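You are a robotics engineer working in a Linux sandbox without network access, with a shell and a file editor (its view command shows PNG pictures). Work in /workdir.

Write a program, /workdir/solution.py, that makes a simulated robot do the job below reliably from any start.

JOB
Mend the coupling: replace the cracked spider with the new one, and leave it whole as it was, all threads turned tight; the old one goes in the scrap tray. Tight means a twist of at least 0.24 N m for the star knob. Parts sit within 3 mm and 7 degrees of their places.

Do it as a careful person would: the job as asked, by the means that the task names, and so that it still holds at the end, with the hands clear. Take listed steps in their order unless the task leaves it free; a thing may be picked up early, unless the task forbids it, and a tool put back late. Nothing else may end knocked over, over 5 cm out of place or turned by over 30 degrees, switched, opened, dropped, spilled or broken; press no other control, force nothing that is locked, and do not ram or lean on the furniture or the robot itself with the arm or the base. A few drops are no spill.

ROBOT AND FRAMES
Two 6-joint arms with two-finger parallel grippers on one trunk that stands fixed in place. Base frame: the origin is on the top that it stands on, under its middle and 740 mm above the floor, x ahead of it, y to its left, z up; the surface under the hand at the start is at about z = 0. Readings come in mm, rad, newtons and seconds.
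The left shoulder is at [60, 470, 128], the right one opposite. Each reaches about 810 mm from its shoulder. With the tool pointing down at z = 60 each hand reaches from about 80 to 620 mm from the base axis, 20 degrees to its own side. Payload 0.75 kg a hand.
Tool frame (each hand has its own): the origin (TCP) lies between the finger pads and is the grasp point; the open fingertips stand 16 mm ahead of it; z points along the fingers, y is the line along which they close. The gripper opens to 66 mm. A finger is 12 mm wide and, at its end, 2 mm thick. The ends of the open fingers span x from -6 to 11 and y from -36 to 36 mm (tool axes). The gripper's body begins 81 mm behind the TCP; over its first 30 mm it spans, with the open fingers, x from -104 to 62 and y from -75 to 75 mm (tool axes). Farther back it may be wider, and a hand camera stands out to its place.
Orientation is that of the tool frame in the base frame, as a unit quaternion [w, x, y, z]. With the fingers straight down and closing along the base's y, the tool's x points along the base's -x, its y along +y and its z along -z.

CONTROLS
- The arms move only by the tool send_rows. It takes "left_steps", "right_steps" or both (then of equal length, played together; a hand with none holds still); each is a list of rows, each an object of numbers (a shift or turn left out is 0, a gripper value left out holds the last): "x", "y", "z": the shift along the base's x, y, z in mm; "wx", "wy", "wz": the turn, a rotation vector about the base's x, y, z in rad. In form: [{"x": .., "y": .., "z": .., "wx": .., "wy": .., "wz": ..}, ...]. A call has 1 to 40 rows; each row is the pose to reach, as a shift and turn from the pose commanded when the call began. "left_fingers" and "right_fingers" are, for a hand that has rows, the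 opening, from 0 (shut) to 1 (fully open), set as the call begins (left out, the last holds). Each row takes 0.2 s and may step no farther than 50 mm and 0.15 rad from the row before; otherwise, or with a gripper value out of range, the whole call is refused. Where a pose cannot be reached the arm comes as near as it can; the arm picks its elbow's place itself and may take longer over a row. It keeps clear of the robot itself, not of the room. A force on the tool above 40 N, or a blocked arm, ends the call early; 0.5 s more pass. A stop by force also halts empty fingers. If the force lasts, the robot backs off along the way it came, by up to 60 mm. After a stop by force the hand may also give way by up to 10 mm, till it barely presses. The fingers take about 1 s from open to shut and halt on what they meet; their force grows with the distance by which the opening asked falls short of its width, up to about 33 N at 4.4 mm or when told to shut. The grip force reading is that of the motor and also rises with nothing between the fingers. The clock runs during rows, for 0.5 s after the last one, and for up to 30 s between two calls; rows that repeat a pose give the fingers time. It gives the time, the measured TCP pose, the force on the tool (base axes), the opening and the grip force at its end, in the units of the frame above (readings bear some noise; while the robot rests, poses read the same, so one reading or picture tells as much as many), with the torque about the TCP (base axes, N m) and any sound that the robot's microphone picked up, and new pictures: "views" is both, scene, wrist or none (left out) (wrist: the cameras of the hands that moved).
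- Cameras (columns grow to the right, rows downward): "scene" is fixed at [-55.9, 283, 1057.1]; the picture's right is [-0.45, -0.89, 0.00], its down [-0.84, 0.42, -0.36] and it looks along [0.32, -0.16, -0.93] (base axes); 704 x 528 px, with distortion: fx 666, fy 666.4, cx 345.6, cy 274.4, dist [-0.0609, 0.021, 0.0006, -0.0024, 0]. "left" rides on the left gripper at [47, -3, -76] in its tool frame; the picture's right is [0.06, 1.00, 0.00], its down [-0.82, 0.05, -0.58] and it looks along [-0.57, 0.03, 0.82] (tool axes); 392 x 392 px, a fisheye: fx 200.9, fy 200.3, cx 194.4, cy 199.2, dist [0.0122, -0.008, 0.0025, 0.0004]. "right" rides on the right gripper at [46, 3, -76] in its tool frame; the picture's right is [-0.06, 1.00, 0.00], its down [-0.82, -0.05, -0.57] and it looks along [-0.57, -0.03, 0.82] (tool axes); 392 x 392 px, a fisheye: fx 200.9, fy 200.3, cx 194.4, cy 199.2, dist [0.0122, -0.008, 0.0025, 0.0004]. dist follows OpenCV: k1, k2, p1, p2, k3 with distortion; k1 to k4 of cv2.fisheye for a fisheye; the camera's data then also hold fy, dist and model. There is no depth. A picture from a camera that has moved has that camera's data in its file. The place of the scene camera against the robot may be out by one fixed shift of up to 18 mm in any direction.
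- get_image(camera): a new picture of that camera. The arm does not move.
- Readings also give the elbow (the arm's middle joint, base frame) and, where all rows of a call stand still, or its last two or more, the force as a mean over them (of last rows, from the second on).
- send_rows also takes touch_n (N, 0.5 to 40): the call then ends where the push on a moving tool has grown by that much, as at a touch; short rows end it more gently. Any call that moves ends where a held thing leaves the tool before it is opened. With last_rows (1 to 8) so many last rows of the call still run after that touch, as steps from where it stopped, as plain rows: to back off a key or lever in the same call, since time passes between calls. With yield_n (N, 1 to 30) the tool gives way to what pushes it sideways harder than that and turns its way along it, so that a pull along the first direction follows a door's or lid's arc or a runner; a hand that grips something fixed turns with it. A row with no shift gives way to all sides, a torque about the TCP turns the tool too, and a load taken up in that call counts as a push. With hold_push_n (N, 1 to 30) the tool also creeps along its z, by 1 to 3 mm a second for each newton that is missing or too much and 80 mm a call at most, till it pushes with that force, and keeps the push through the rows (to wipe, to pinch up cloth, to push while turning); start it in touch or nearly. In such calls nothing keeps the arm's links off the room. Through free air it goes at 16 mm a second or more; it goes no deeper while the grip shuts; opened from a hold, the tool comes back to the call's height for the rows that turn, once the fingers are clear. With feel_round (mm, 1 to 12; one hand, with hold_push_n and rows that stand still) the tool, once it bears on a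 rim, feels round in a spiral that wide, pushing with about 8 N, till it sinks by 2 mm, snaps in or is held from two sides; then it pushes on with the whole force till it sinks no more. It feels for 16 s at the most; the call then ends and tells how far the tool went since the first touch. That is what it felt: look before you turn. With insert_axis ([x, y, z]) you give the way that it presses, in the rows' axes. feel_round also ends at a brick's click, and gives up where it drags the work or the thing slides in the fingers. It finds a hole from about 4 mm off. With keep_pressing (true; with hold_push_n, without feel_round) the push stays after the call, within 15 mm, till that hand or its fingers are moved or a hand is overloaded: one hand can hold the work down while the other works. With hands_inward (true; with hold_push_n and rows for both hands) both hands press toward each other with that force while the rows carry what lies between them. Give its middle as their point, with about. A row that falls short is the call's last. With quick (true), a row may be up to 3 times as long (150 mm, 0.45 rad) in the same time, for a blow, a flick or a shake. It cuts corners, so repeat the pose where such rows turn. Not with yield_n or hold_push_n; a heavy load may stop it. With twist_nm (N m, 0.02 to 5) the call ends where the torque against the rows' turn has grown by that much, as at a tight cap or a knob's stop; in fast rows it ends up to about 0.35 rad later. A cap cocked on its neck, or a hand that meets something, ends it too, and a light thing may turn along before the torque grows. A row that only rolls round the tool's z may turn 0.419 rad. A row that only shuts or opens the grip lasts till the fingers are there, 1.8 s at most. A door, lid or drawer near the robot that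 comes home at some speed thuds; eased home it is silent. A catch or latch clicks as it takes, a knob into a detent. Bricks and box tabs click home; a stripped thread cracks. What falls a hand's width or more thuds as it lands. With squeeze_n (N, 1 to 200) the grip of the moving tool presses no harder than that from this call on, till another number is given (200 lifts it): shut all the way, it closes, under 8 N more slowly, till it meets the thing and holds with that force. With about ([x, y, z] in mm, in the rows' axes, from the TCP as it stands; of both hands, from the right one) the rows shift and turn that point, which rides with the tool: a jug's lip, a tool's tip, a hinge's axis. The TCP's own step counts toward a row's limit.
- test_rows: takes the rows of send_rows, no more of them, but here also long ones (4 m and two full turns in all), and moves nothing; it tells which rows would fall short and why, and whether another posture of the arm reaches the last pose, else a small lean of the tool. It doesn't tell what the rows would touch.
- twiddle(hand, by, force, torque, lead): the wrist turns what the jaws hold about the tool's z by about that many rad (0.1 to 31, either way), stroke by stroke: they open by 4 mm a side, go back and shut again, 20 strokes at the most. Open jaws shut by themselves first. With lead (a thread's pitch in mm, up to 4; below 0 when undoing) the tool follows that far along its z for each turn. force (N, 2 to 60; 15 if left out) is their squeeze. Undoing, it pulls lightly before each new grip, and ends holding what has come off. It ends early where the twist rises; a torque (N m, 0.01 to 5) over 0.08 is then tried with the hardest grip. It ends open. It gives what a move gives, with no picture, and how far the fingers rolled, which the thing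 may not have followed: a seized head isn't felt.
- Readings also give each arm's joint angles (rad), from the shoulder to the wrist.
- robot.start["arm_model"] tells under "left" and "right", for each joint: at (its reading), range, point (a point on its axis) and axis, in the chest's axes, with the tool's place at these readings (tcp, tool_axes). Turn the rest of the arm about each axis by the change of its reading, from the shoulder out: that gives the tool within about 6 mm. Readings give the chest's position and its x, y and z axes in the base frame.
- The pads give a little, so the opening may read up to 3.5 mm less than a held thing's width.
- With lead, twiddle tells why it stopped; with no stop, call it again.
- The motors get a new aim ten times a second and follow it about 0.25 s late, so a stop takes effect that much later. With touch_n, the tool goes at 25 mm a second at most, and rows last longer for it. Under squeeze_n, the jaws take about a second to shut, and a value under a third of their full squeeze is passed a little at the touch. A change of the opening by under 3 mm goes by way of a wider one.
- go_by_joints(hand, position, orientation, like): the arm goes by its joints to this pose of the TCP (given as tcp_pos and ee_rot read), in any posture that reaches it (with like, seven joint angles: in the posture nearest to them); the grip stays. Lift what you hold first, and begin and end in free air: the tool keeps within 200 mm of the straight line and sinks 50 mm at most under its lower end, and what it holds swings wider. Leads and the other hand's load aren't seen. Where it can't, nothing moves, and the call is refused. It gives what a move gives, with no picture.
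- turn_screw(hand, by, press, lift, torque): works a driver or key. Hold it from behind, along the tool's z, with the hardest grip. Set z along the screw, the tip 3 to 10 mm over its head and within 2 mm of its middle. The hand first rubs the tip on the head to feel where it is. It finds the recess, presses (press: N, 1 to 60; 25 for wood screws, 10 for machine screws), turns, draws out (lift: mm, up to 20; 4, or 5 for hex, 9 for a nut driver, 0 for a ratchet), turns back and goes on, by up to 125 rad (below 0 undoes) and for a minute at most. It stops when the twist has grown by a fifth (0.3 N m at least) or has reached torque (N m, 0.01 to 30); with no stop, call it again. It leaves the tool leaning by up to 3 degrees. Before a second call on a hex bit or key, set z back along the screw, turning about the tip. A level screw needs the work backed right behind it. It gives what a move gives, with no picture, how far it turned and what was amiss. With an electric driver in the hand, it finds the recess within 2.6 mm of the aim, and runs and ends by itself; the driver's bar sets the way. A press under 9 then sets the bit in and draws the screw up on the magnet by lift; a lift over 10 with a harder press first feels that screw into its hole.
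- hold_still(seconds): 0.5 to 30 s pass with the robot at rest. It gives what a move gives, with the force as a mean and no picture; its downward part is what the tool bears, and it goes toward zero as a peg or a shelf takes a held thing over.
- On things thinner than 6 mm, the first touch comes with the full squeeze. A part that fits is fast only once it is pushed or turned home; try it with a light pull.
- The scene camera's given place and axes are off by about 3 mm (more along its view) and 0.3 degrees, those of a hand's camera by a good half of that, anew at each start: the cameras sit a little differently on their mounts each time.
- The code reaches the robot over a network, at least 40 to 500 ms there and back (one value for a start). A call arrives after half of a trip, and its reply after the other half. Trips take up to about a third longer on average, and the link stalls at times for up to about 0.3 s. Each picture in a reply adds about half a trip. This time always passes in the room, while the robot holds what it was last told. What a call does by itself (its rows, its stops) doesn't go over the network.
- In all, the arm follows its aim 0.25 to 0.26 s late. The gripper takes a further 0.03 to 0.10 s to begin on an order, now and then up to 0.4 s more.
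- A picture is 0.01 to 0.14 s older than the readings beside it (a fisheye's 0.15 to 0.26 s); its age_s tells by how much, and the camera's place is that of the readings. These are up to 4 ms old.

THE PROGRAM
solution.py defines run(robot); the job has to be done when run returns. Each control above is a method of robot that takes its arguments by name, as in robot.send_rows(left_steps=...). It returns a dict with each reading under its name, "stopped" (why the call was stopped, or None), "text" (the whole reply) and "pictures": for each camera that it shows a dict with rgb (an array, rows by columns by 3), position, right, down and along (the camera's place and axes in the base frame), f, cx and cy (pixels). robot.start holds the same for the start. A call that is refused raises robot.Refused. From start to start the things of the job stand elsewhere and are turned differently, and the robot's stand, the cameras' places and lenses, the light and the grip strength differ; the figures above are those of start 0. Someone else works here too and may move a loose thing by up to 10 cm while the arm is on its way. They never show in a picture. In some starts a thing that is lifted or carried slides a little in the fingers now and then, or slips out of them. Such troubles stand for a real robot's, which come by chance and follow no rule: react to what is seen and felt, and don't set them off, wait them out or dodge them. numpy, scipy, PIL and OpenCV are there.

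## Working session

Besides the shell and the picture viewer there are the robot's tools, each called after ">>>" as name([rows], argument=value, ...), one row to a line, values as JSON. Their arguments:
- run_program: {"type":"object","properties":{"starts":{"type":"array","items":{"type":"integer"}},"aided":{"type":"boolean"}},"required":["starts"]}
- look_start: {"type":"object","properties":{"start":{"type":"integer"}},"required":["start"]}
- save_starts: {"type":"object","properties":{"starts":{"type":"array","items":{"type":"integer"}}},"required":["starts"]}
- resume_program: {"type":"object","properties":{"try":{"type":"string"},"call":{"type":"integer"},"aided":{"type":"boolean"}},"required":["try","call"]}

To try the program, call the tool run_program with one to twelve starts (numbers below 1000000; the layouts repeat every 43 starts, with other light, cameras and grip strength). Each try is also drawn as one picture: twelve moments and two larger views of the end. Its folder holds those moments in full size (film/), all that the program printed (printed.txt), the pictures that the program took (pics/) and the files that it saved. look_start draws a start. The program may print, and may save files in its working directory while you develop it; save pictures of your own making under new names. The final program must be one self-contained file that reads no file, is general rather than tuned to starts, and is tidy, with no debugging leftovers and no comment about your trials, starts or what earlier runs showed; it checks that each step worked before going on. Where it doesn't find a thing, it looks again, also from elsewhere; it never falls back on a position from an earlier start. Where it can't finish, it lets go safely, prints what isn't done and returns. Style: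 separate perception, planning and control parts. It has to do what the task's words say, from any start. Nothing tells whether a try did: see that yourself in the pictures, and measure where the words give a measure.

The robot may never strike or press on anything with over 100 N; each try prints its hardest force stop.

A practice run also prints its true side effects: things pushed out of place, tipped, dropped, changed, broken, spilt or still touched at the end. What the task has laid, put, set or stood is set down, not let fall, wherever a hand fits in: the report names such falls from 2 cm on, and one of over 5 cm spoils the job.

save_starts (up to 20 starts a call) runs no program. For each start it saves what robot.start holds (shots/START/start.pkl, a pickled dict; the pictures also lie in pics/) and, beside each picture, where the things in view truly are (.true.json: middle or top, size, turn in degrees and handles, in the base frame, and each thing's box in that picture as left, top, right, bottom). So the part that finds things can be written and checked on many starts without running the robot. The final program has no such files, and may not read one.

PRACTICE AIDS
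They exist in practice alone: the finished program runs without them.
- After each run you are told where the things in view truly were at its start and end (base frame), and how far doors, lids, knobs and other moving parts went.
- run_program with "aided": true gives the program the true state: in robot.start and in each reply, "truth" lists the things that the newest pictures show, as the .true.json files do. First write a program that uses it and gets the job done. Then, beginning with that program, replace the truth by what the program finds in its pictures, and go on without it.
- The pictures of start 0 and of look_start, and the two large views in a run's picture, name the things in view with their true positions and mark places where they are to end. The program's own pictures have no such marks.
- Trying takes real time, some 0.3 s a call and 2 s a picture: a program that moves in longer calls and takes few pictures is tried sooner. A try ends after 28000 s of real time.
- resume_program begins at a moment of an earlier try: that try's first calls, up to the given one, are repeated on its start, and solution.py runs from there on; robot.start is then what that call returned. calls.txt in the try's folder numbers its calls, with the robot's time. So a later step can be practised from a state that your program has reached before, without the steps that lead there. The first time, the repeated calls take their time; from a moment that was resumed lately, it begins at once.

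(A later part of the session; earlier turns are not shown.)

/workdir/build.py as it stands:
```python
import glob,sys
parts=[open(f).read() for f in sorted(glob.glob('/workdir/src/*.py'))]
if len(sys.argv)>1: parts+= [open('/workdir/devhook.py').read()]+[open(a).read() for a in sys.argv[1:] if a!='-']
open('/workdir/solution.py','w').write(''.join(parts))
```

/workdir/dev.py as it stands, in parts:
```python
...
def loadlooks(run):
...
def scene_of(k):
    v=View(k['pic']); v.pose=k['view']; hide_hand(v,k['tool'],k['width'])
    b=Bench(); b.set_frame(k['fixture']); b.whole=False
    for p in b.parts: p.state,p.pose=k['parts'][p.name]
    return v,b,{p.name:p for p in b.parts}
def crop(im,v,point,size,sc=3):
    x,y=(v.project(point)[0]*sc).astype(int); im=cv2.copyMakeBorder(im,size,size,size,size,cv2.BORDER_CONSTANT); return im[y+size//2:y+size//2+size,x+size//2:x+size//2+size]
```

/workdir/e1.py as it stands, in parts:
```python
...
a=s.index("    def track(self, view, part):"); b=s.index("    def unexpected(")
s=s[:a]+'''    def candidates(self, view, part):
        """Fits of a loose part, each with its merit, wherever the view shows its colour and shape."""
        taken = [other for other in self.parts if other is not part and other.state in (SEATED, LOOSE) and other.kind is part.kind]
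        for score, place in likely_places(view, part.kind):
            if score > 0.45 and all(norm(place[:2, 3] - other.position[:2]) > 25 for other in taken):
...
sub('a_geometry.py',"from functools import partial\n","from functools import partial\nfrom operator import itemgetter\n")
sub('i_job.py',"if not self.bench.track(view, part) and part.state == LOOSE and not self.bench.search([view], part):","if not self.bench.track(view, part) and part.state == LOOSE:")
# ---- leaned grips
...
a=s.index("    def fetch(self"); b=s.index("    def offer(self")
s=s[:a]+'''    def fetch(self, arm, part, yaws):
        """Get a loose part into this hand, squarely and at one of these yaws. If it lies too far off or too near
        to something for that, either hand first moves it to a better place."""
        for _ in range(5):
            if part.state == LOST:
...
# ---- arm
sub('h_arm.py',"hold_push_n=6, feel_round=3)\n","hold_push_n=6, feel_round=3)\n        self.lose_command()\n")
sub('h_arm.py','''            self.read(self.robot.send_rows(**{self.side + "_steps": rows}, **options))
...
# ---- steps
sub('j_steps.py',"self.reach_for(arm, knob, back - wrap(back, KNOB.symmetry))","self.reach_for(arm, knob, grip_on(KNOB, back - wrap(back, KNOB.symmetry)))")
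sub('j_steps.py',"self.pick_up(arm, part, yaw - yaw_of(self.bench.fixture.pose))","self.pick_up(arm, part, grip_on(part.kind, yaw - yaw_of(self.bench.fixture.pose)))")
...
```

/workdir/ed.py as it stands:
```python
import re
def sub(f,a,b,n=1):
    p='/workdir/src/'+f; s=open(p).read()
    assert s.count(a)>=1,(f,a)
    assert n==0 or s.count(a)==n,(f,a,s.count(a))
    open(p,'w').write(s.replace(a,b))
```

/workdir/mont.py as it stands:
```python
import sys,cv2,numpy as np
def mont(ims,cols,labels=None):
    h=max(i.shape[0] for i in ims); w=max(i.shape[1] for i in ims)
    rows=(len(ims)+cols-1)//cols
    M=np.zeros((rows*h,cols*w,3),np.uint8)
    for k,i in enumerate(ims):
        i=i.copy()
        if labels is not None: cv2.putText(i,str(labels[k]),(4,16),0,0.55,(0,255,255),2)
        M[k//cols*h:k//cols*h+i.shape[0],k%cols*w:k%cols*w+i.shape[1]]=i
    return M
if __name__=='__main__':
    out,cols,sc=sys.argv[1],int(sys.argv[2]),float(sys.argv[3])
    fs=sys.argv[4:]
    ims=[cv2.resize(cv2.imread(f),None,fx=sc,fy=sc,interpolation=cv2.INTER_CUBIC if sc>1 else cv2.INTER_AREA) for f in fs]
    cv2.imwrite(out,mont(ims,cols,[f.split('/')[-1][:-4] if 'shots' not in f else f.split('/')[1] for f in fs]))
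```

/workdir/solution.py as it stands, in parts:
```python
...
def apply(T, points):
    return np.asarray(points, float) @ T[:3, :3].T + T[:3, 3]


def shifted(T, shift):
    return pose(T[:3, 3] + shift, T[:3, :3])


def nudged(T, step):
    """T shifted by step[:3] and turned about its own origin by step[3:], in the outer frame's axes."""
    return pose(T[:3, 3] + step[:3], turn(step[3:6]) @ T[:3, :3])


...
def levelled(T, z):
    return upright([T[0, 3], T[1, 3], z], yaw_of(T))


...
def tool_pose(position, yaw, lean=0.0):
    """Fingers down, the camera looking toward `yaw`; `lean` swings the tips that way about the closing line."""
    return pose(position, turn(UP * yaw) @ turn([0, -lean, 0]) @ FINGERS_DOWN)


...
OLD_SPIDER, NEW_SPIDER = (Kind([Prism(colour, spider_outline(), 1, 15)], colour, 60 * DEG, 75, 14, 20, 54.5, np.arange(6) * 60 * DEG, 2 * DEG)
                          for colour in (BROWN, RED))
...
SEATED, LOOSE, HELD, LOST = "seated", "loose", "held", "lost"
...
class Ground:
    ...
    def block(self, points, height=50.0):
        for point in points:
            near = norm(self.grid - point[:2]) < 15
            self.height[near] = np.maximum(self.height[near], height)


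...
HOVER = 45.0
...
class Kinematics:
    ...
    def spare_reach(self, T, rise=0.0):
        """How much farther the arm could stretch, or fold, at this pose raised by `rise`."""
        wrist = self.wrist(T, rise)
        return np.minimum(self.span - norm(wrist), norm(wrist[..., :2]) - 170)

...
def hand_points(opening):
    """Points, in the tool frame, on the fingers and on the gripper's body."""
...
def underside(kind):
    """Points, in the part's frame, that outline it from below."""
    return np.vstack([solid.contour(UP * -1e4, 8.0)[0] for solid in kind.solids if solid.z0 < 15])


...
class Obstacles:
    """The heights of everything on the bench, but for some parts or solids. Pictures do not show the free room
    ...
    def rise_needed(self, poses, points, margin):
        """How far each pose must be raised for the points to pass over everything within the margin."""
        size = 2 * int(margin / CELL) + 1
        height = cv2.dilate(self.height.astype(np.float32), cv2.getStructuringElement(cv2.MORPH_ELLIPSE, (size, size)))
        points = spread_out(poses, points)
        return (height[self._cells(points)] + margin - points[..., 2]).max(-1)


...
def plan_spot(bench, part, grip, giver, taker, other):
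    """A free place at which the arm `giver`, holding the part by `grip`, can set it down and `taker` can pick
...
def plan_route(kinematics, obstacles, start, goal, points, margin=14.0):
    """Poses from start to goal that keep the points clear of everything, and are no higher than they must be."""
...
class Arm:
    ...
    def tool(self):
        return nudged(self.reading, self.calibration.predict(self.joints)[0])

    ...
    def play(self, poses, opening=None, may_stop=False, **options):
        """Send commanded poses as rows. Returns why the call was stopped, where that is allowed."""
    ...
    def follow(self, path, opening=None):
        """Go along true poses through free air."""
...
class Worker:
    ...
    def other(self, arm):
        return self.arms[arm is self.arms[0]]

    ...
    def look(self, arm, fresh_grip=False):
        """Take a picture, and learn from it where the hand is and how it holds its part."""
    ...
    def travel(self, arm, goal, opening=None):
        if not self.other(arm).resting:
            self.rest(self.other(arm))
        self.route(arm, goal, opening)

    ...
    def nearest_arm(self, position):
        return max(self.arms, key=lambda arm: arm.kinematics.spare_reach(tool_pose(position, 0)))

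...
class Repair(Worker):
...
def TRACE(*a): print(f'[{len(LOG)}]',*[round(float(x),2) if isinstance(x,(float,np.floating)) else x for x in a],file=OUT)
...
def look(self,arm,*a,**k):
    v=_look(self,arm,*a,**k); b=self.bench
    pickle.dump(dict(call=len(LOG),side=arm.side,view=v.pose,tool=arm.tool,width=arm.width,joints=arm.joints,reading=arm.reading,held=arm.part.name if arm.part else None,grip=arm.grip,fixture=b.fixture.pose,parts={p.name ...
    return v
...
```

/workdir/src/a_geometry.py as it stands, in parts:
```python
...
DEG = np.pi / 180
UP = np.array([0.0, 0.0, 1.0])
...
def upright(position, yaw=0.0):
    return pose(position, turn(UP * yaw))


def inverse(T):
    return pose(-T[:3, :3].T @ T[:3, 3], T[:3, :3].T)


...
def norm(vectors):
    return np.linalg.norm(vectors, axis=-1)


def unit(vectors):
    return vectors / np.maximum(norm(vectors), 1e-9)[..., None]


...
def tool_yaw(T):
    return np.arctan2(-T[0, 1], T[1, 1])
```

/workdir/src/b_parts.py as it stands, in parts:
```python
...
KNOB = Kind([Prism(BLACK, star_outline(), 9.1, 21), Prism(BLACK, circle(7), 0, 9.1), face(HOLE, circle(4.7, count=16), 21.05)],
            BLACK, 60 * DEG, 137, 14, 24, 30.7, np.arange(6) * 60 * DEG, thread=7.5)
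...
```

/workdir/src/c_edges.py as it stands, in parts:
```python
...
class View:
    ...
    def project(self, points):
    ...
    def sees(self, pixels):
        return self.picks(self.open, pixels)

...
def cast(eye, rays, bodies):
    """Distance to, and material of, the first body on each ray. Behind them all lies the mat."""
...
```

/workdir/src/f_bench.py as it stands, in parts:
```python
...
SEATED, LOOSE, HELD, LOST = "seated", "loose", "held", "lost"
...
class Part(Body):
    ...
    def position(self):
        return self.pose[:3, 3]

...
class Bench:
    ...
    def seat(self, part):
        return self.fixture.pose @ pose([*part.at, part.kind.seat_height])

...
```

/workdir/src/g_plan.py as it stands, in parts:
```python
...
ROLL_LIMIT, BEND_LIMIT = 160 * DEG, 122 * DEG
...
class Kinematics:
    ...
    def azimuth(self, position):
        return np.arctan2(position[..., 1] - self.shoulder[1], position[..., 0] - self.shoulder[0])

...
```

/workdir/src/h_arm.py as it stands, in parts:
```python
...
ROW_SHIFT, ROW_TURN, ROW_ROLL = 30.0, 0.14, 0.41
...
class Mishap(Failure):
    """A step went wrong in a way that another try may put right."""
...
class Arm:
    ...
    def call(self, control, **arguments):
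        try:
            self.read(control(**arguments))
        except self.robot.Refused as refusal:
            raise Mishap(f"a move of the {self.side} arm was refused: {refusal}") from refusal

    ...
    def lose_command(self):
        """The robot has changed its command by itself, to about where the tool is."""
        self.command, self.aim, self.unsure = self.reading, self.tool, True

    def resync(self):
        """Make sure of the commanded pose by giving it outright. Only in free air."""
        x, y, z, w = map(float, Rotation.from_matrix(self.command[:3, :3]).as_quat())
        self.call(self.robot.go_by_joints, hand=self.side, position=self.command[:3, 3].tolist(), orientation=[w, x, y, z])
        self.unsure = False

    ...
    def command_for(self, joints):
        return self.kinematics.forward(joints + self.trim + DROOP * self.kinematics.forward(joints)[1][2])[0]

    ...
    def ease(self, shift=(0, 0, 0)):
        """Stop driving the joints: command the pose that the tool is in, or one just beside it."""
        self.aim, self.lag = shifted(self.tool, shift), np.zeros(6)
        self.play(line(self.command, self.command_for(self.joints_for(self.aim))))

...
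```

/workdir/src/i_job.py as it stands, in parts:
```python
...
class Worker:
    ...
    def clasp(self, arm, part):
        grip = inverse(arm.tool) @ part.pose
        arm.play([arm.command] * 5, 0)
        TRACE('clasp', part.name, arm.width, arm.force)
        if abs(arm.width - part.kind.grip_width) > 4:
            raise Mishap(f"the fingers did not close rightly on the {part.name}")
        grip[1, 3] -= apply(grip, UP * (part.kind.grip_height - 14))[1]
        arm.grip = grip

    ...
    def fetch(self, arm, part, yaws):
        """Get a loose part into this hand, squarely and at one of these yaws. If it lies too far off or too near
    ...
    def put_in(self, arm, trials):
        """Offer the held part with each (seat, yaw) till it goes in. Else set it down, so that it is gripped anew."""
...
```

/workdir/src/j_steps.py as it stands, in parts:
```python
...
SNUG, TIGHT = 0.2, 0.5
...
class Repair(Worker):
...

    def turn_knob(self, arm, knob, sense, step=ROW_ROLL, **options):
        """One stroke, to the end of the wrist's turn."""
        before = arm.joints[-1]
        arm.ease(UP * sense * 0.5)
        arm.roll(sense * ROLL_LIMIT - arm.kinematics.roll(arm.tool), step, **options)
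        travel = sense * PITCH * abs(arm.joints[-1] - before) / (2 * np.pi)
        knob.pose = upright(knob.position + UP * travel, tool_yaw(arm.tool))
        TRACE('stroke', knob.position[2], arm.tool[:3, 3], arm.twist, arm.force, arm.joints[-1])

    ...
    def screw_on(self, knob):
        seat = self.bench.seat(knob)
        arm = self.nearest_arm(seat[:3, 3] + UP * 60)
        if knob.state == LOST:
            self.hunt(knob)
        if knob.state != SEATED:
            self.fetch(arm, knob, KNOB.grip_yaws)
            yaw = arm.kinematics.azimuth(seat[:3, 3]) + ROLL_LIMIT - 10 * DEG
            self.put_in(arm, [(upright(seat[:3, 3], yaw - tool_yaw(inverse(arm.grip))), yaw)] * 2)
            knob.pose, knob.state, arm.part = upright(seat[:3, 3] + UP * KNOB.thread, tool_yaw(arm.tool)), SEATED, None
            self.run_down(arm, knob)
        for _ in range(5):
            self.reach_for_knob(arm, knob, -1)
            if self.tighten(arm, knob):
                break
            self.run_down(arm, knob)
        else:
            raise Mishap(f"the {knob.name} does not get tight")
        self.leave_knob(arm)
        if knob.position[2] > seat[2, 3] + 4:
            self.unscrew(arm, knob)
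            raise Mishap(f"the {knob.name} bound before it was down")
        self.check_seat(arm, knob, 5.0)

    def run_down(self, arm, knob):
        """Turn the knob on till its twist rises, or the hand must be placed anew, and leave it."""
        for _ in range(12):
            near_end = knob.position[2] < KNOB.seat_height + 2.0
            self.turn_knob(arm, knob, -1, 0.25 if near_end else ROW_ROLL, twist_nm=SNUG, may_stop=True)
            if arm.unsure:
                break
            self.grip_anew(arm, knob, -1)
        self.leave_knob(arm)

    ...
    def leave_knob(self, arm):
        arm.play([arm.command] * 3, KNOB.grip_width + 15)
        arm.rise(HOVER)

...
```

```bash
cd /workdir && cat > e4.py <<'E'
from ed import sub
sub('h_arm.py','''        """The robot has changed its command by itself, to about where the tool is."""
        self.command, self.aim, self.unsure = self.reading, self.tool, True''','''        """The robot has changed its command by itself, to about the one that holds the tool where it is."""
        self.command, self.aim, self.unsure = self.command_for(self.joints), self.tool, True''')
sub('h_arm.py','''        self.call(self.robot.go_by_joints, hand=self.side, position=self.command[:3, 3].tolist(), orientation=[w, x, y, z])''','''        self.call(self.robot.go_by_joints, hand=self.side, position=self.command[:3, 3].tolist(), orientation=[w, x, y, z],
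                  like=list(self.reply[self.side + "_joint angles"]))''')
sub('j_steps.py','''    def turn_knob(self, arm, knob, sense, step=ROW_ROLL, **options):''','''    def turn_knob(self, arm, knob, sense, step=ROW_ROLL, push=0.5, **options):''')
sub('j_steps.py',"arm.ease(UP * sense * 0.5)","arm.ease(UP * sense * push)")
sub('j_steps.py','''            self.fetch(arm, knob, KNOB.grip_yaws)
            yaw = arm.kinematics.azimuth(seat[:3, 3]) + ROLL_LIMIT - 10 * DEG
            self.put_in(arm, [(upright(seat[:3, 3], yaw - tool_yaw(inverse(arm.grip))), yaw)] * 2)
            knob.pose, knob.state, arm.part = upright(seat[:3, 3] + UP * KNOB.thread, tool_yaw(arm.tool)), SEATED, None
            self.run_down(arm, knob)
        for _ in range(5):''','''            self.start_on_stud(arm, knob)
        for _ in range(6):''')
sub('j_steps.py','''    def run_down(self, arm, knob):''','''    def start_on_stud(self, arm, knob):
        """Set the knob on its stud, give it a first turn under a light push, and leave it."""
        start = self.bench.seat(knob)[:3, 3] + UP * KNOB.thread
        self.fetch(arm, knob, KNOB.grip_yaws)
        yaw = arm.kinematics.azimuth(start) + ROLL_LIMIT - 10 * DEG
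        self.put_in(arm, [(upright(start - UP * KNOB.thread, yaw - tool_yaw(inverse(arm.grip))), yaw)] * 2)
        knob.pose = upright(start)
        self.turn_knob(arm, knob, -1, push=2.5, twist_nm=SNUG, may_stop=True)
        if (arm.tool @ arm.grip)[2, 3] > start[2] + 3:
            raise Mishap(f"the {knob.name} has not stayed on its stud")
        knob.state, arm.part = SEATED, None
        self.leave_knob(arm)

    def run_down(self, arm, knob):''')
sub('j_steps.py','''            near_end = knob.position[2] < KNOB.seat_height + 2.0
            self.turn_knob(arm, knob, -1, 0.25 if near_end else ROW_ROLL, twist_nm=SNUG, may_stop=True)''','''            self.turn_knob(arm, knob, -1, 0.25, twist_nm=SNUG, may_stop=True)''')
sub('i_job.py','''        if abs(arm.width - part.kind.grip_width) > 4:
''','''        if abs(arm.width - part.kind.grip_width) > 4:
            part.state = LOST
''')
E
python3 e4.py; grep -h tight runs/017*/trace.txt | grep -v STEP | cut -c1-150 | head -20; python3 - <<'E'
import glob,re
for d in sorted(glob.glob('/workdir/runs/017*')):
    L=[l for l in open(d+'/trace.txt') if ' route ' in l]
    z=[float(l.split()[-2]) for l in L]; print(d[-7:],[round(x) for x in z])
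E
```

```text
[464] tight [0.   0.28 0.52 0.46 0.5  0.54] 30.8 136.3 161.32 [ 0.2 -0.6 -4.7]
[550] tight [0.   0.27 0.44 0.59] 30.5 135.57 158.22 [-3.2 -8.2 -9. ]
[465] tight [0.   0.31 0.42 0.55 0.57] 30.4 137.07 162.08 [ 0.1 -0.6 -3.9]
[545] tight [0.   0.36 0.53 0.63] 30.6 135.32 158.14 [-0.4 -1.4  0.4]
[403] tight [0.   0.29 0.49 0.52] 30.5 136.74 160.44 [-0.1 -1.3 -0.7]
[487] tight [0.   0.35 0.48 0.57] 30.7 135.7 158.47 [ 1.7  0.9 -3.2]
[421] tight [0.   0.3  0.51 0.53] 30.8 136.85 161.79 [-2.2  3.2 -6.7]
[502] tight [0.   0.32 0.5  0.53] 30.7 136.41 158.0 [3.9 4.5 0.2]
[433] tight [0.   0.21 0.52 0.55] 30.6 137.02 160.23 [ 0.6 -1.4 -5. ]
[518] tight [0.   0.28 0.45 0.46 0.51 0.53] 30.6 134.9 158.36 [ 3.5  2.  -3.9]
[429] tight [0.   0.29 0.39 0.51 0.53] 30.7 137.16 162.2 [ 0.8 -2.1 -5.5]
[521] tight [0.   0.33 0.46 0.53 0.55] 30.7 136.7 158.52 [-4.6  7.8 -5.8]
[469] tight [0.   0.32 0.53 0.57] 30.6 135.63 159.63 [-3.1  2.5 -6.6]
[556] tight [0.   0.24 0.48 0.6 ] 30.8 135.25 159.08 [ 2.9 -0.1 -4.7]
[420] tight [0.   0.26 0.52 0.52] 30.7 137.46 159.45 [ 1.3 -3.  -2.2]
[502] tight [0.   0.34 0.48 0.51 0.57] 30.6 135.65 158.22 [-2.7 -7.7 -8.1]
[414] tight [0.   0.29 0.5  0.59] 30.8 137.59 159.76 [-3.8  2.3 -7.6]
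[494] tight [0.   0.29 0.52 0.57] 30.3 136.04 157.11 [ 1.   3.1 -1.4]
[449] tight [0.   0.33 0.5  0.56] 30.5 136.65 160.78 [-1.1 -0.7 -3.4]
[531] tight [0.   0.3  0.44 0.53 0.54] 31.0 136.36 159.9 [ 0.1 -1.5 -3.1]
start24 [291, 197, 290, 291, 197, 290, 287, 183, 161, 177, 165, 165, 121, 290, 288, 114, 113, 290, 287, 134, 155, 165, 166, 193, 196, 196, 233, 290, 287, 198, 214, 290]
start25 [292, 197, 206, 193, 189, 183, 165, 142, 165, 163, 122, 290, 290, 115, 109, 73, 103, 290, 285, 130, 150, 150, 166, 192, 190, 195, 215, 211, 196, 216, 290]
start31 [293, 192, 290, 330, 195, 314, 288, 184, 159, 139, 181, 165, 122, 290, 314, 113, 112, 314, 287, 134, 141, 149, 162, 192, 191, 197, 214, 290, 314, 197, 215, 314]
start32 [294, 198, 290, 293, 194, 290, 287, 183, 181, 140, 165, 156, 122, 290, 287, 113, 112, 290, 288, 165, 142, 150, 181, 192, 192, 196, 233, 290, 286, 198, 217, 290]
start33 [293, 196, 290, 292, 196, 290, 286, 185, 85, 177, 143, 102, 165, 163, 123, 290, 287, 113, 113, 290, 286, 134, 142, 147, 176, 192, 194, 231, 236, 290, 288, 198, 210, 290]
start34 [292, 195, 206, 193, 189, 184, 159, 140, 165, 165, 122, 290, 289, 113, 108, 290, 287, 131, 141, 149, 159, 190, 192, 197, 232, 211, 197, 220, 290]
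start35 [292, 194, 290, 290, 196, 189, 183, 159, 234, 239, 165, 121, 107, 290, 285, 103, 290, 284, 72, 67, 182, 140, 280, 278, 257, 260, 290, 286, 277, 257, 260, 290, 285, 250, 270, 266, 290, 286, 250, 270, 266, 290]
start36 [291, 196, 290, 292, 196, 290, 288, 184, 159, 142, 165, 166, 122, 290, 286, 113, 111, 290, 286, 69, 130, 140, 150, 159, 191, 195, 198, 216, 290, 285, 198, 212, 290]
start37 [294, 197, 290, 290, 195, 189, 183, 165, 149, 165, 164, 123, 108, 290, 288, 102, 290, 285, 129, 155, 150, 166, 191, 290, 287, 197, 211, 290, 290, 197, 214, 290]
start38 [293, 195, 290, 291, 196, 290, 288, 182, 159, 139, 165, 164, 123, 290, 287, 113, 113, 290, 287, 153, 141, 150, 160, 191, 192, 197, 215, 290, 286, 198, 219, 290]
start39 [296, 195, 290, 290, 195, 189, 183, 159, 234, 234, 164, 182, 110, 290, 289, 104, 290, 285, 131, 234, 234, 163, 191, 290, 286, 196, 233, 212, 212, 212, 212, 212, 212, 212, 290]
start40 [293, 194, 290, 289, 191, 189, 186, 165, 140, 165, 165, 185, 113, 290, 287, 73, 290, 286, 131, 143, 149, 166, 192, 290, 288, 199, 211, 290, 290, 197, 212, 290]
```

```bash
cd /workdir && cat > t21.py <<'E'
from dev import *
K=loadlooks('017_start35'); ims=[]
for k in K:
    if k['call']>188:
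        v,b,P=scene_of(k); p=np.array([337,-36,22.]); d=norm(p-v.eye); px=v.project(p)
        if v.sees(px)[0] and cast(v.eye,unit(p-v.eye)[None],[b.fixture])[0][0]>d and d<330:
            ims.append((d,k['call'],crop(cv2.resize(v.rgb[...,::-1].astype(np.uint8),None,fx=3,fy=3,interpolation=cv2.INTER_CUBIC),v,p,330)))
ims.sort(key=lambda t:t[0]); print([(round(d),c) for d,c,_ in ims]); ims=[i for _,_,i in ims[::max(1,len(ims)//8)][:8]]
while len(ims)%4: ims.append(ims[0]*0)
cv2.imwrite('v/a.png',np.vstack([np.hstack(ims[i:i+4]) for i in range(0,len(ims),4)]))
E
python3 t21.py
```

```text
[(142, 317), (142, 314), (186, 207), (188, 205), (199, 301), (200, 201), (200, 298), (206, 210), (217, 291), (225, 312), (226, 196), (247, 194)]
```

View /workdir/v/a.png

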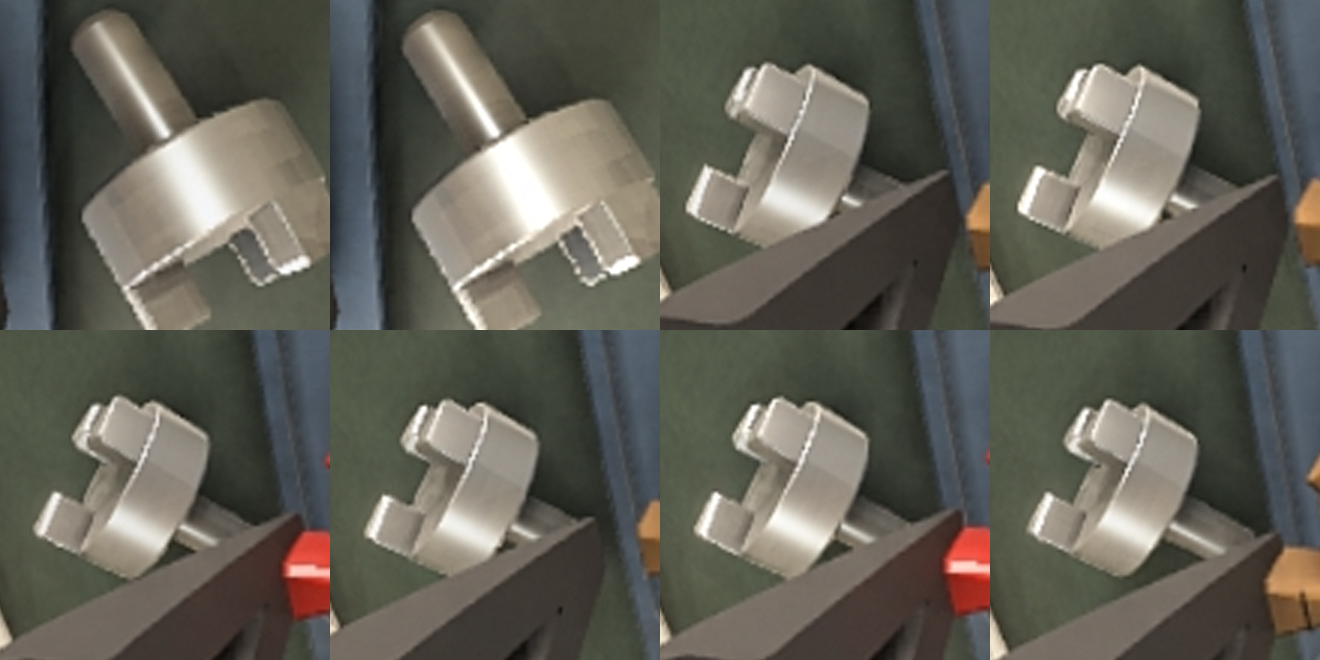

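```bash
cd /workdir && cat > exp7.py <<'E'

RNG=np.random.default_rng(int(time.time()*1000)%100000)
DROPPED=[]
def park(self,arm,taker=None):
    part=arm.part
    place=plan_spot(self.bench,part,arm.grip,arm.kinematics,arm.kinematics,self.other(arm).kinematics)
    points=np.vstack([hand_points(66),apply(arm.grip,underside(part.kind))])
    route=plan_route(arm.kinematics,Obstacles(self.bench),arm.tool,shifted(place@inverse(arm.grip),UP*HOVER),points)
    k=int(len(route)*RNG.uniform(0.6,0.95))
    T=nudged(shifted(route[k],UP*RNG.uniform(0,110)),np.r_[0,0,0,RNG.normal(0,0.05,3)])
    if arm.kinematics.spare_reach(T)<5: T=route[k]
    arm.follow(route[:k]+[T])
    TRACE('DROP',part.name,(arm.tool@arm.grip)[:3,3])
    at=(arm.tool@arm.grip)
    arm.follow([shifted(T,(-20,0,0))],66); arm.play([arm.command]*8)
    arm.part=None; part.state=LOOSE; part.pose=levelled(at,0)
    v=self.look(arm)
    name={'bridge':'bearing bridge'}.get(part.name,part.name).replace('left ','').replace('right ','')
    c=[t for t in arm.reply.get('truth') or [] if t['name']==name and 'centre' in t and t['centre'][2]<140]
    if not c:
        TRACE('REST',part.name,'unseen'); return
    t=min(c,key=lambda t:norm(np.array(t['centre'][:2])-at[:2,3]))
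    TRACE('REST',part.name,round(at[2,3]),t['centre'],'tilt',t['tilt'],'moved',round(norm(np.array(t['centre'][:2])-at[:2,3])))
    part.pose=upright([*t['centre'][:2],0],t['yaw']*DEG)
    self.bench.ground.block([part.position],60)
    for z in (220,130,100):
        for _ in range(20):
            G=tool_pose(part.position+[*RNG.normal(0,z/10,2),z],arm.kinematics.azimuth(part.position)+RNG.uniform(-2.4,2.4))
            if arm.kinematics.spare_reach(G)>5 and Obstacles(self.bench).rise_needed(G,hand_points(66),12)<0:
                self.travel(arm,G,66); self.look(arm); break
Worker.park=park
def steps(self):
    b=self.bench
    yield 'survey',self.survey
    def new():
        arm=self.nearest_arm(b.new_spider.position); self.fetch(arm,b.new_spider,NEW_SPIDER.grip_yaws); self.park(arm)
    for part in (*b.knobs,b.bridge,b.hub,b.old_spider): yield part.name,partial(self.take_off,part)
    yield 'new',new
Repair.steps=steps
E
python3 build.py exp7.py && python3 -m py_compile solution.py
```

```text
(no output)
```

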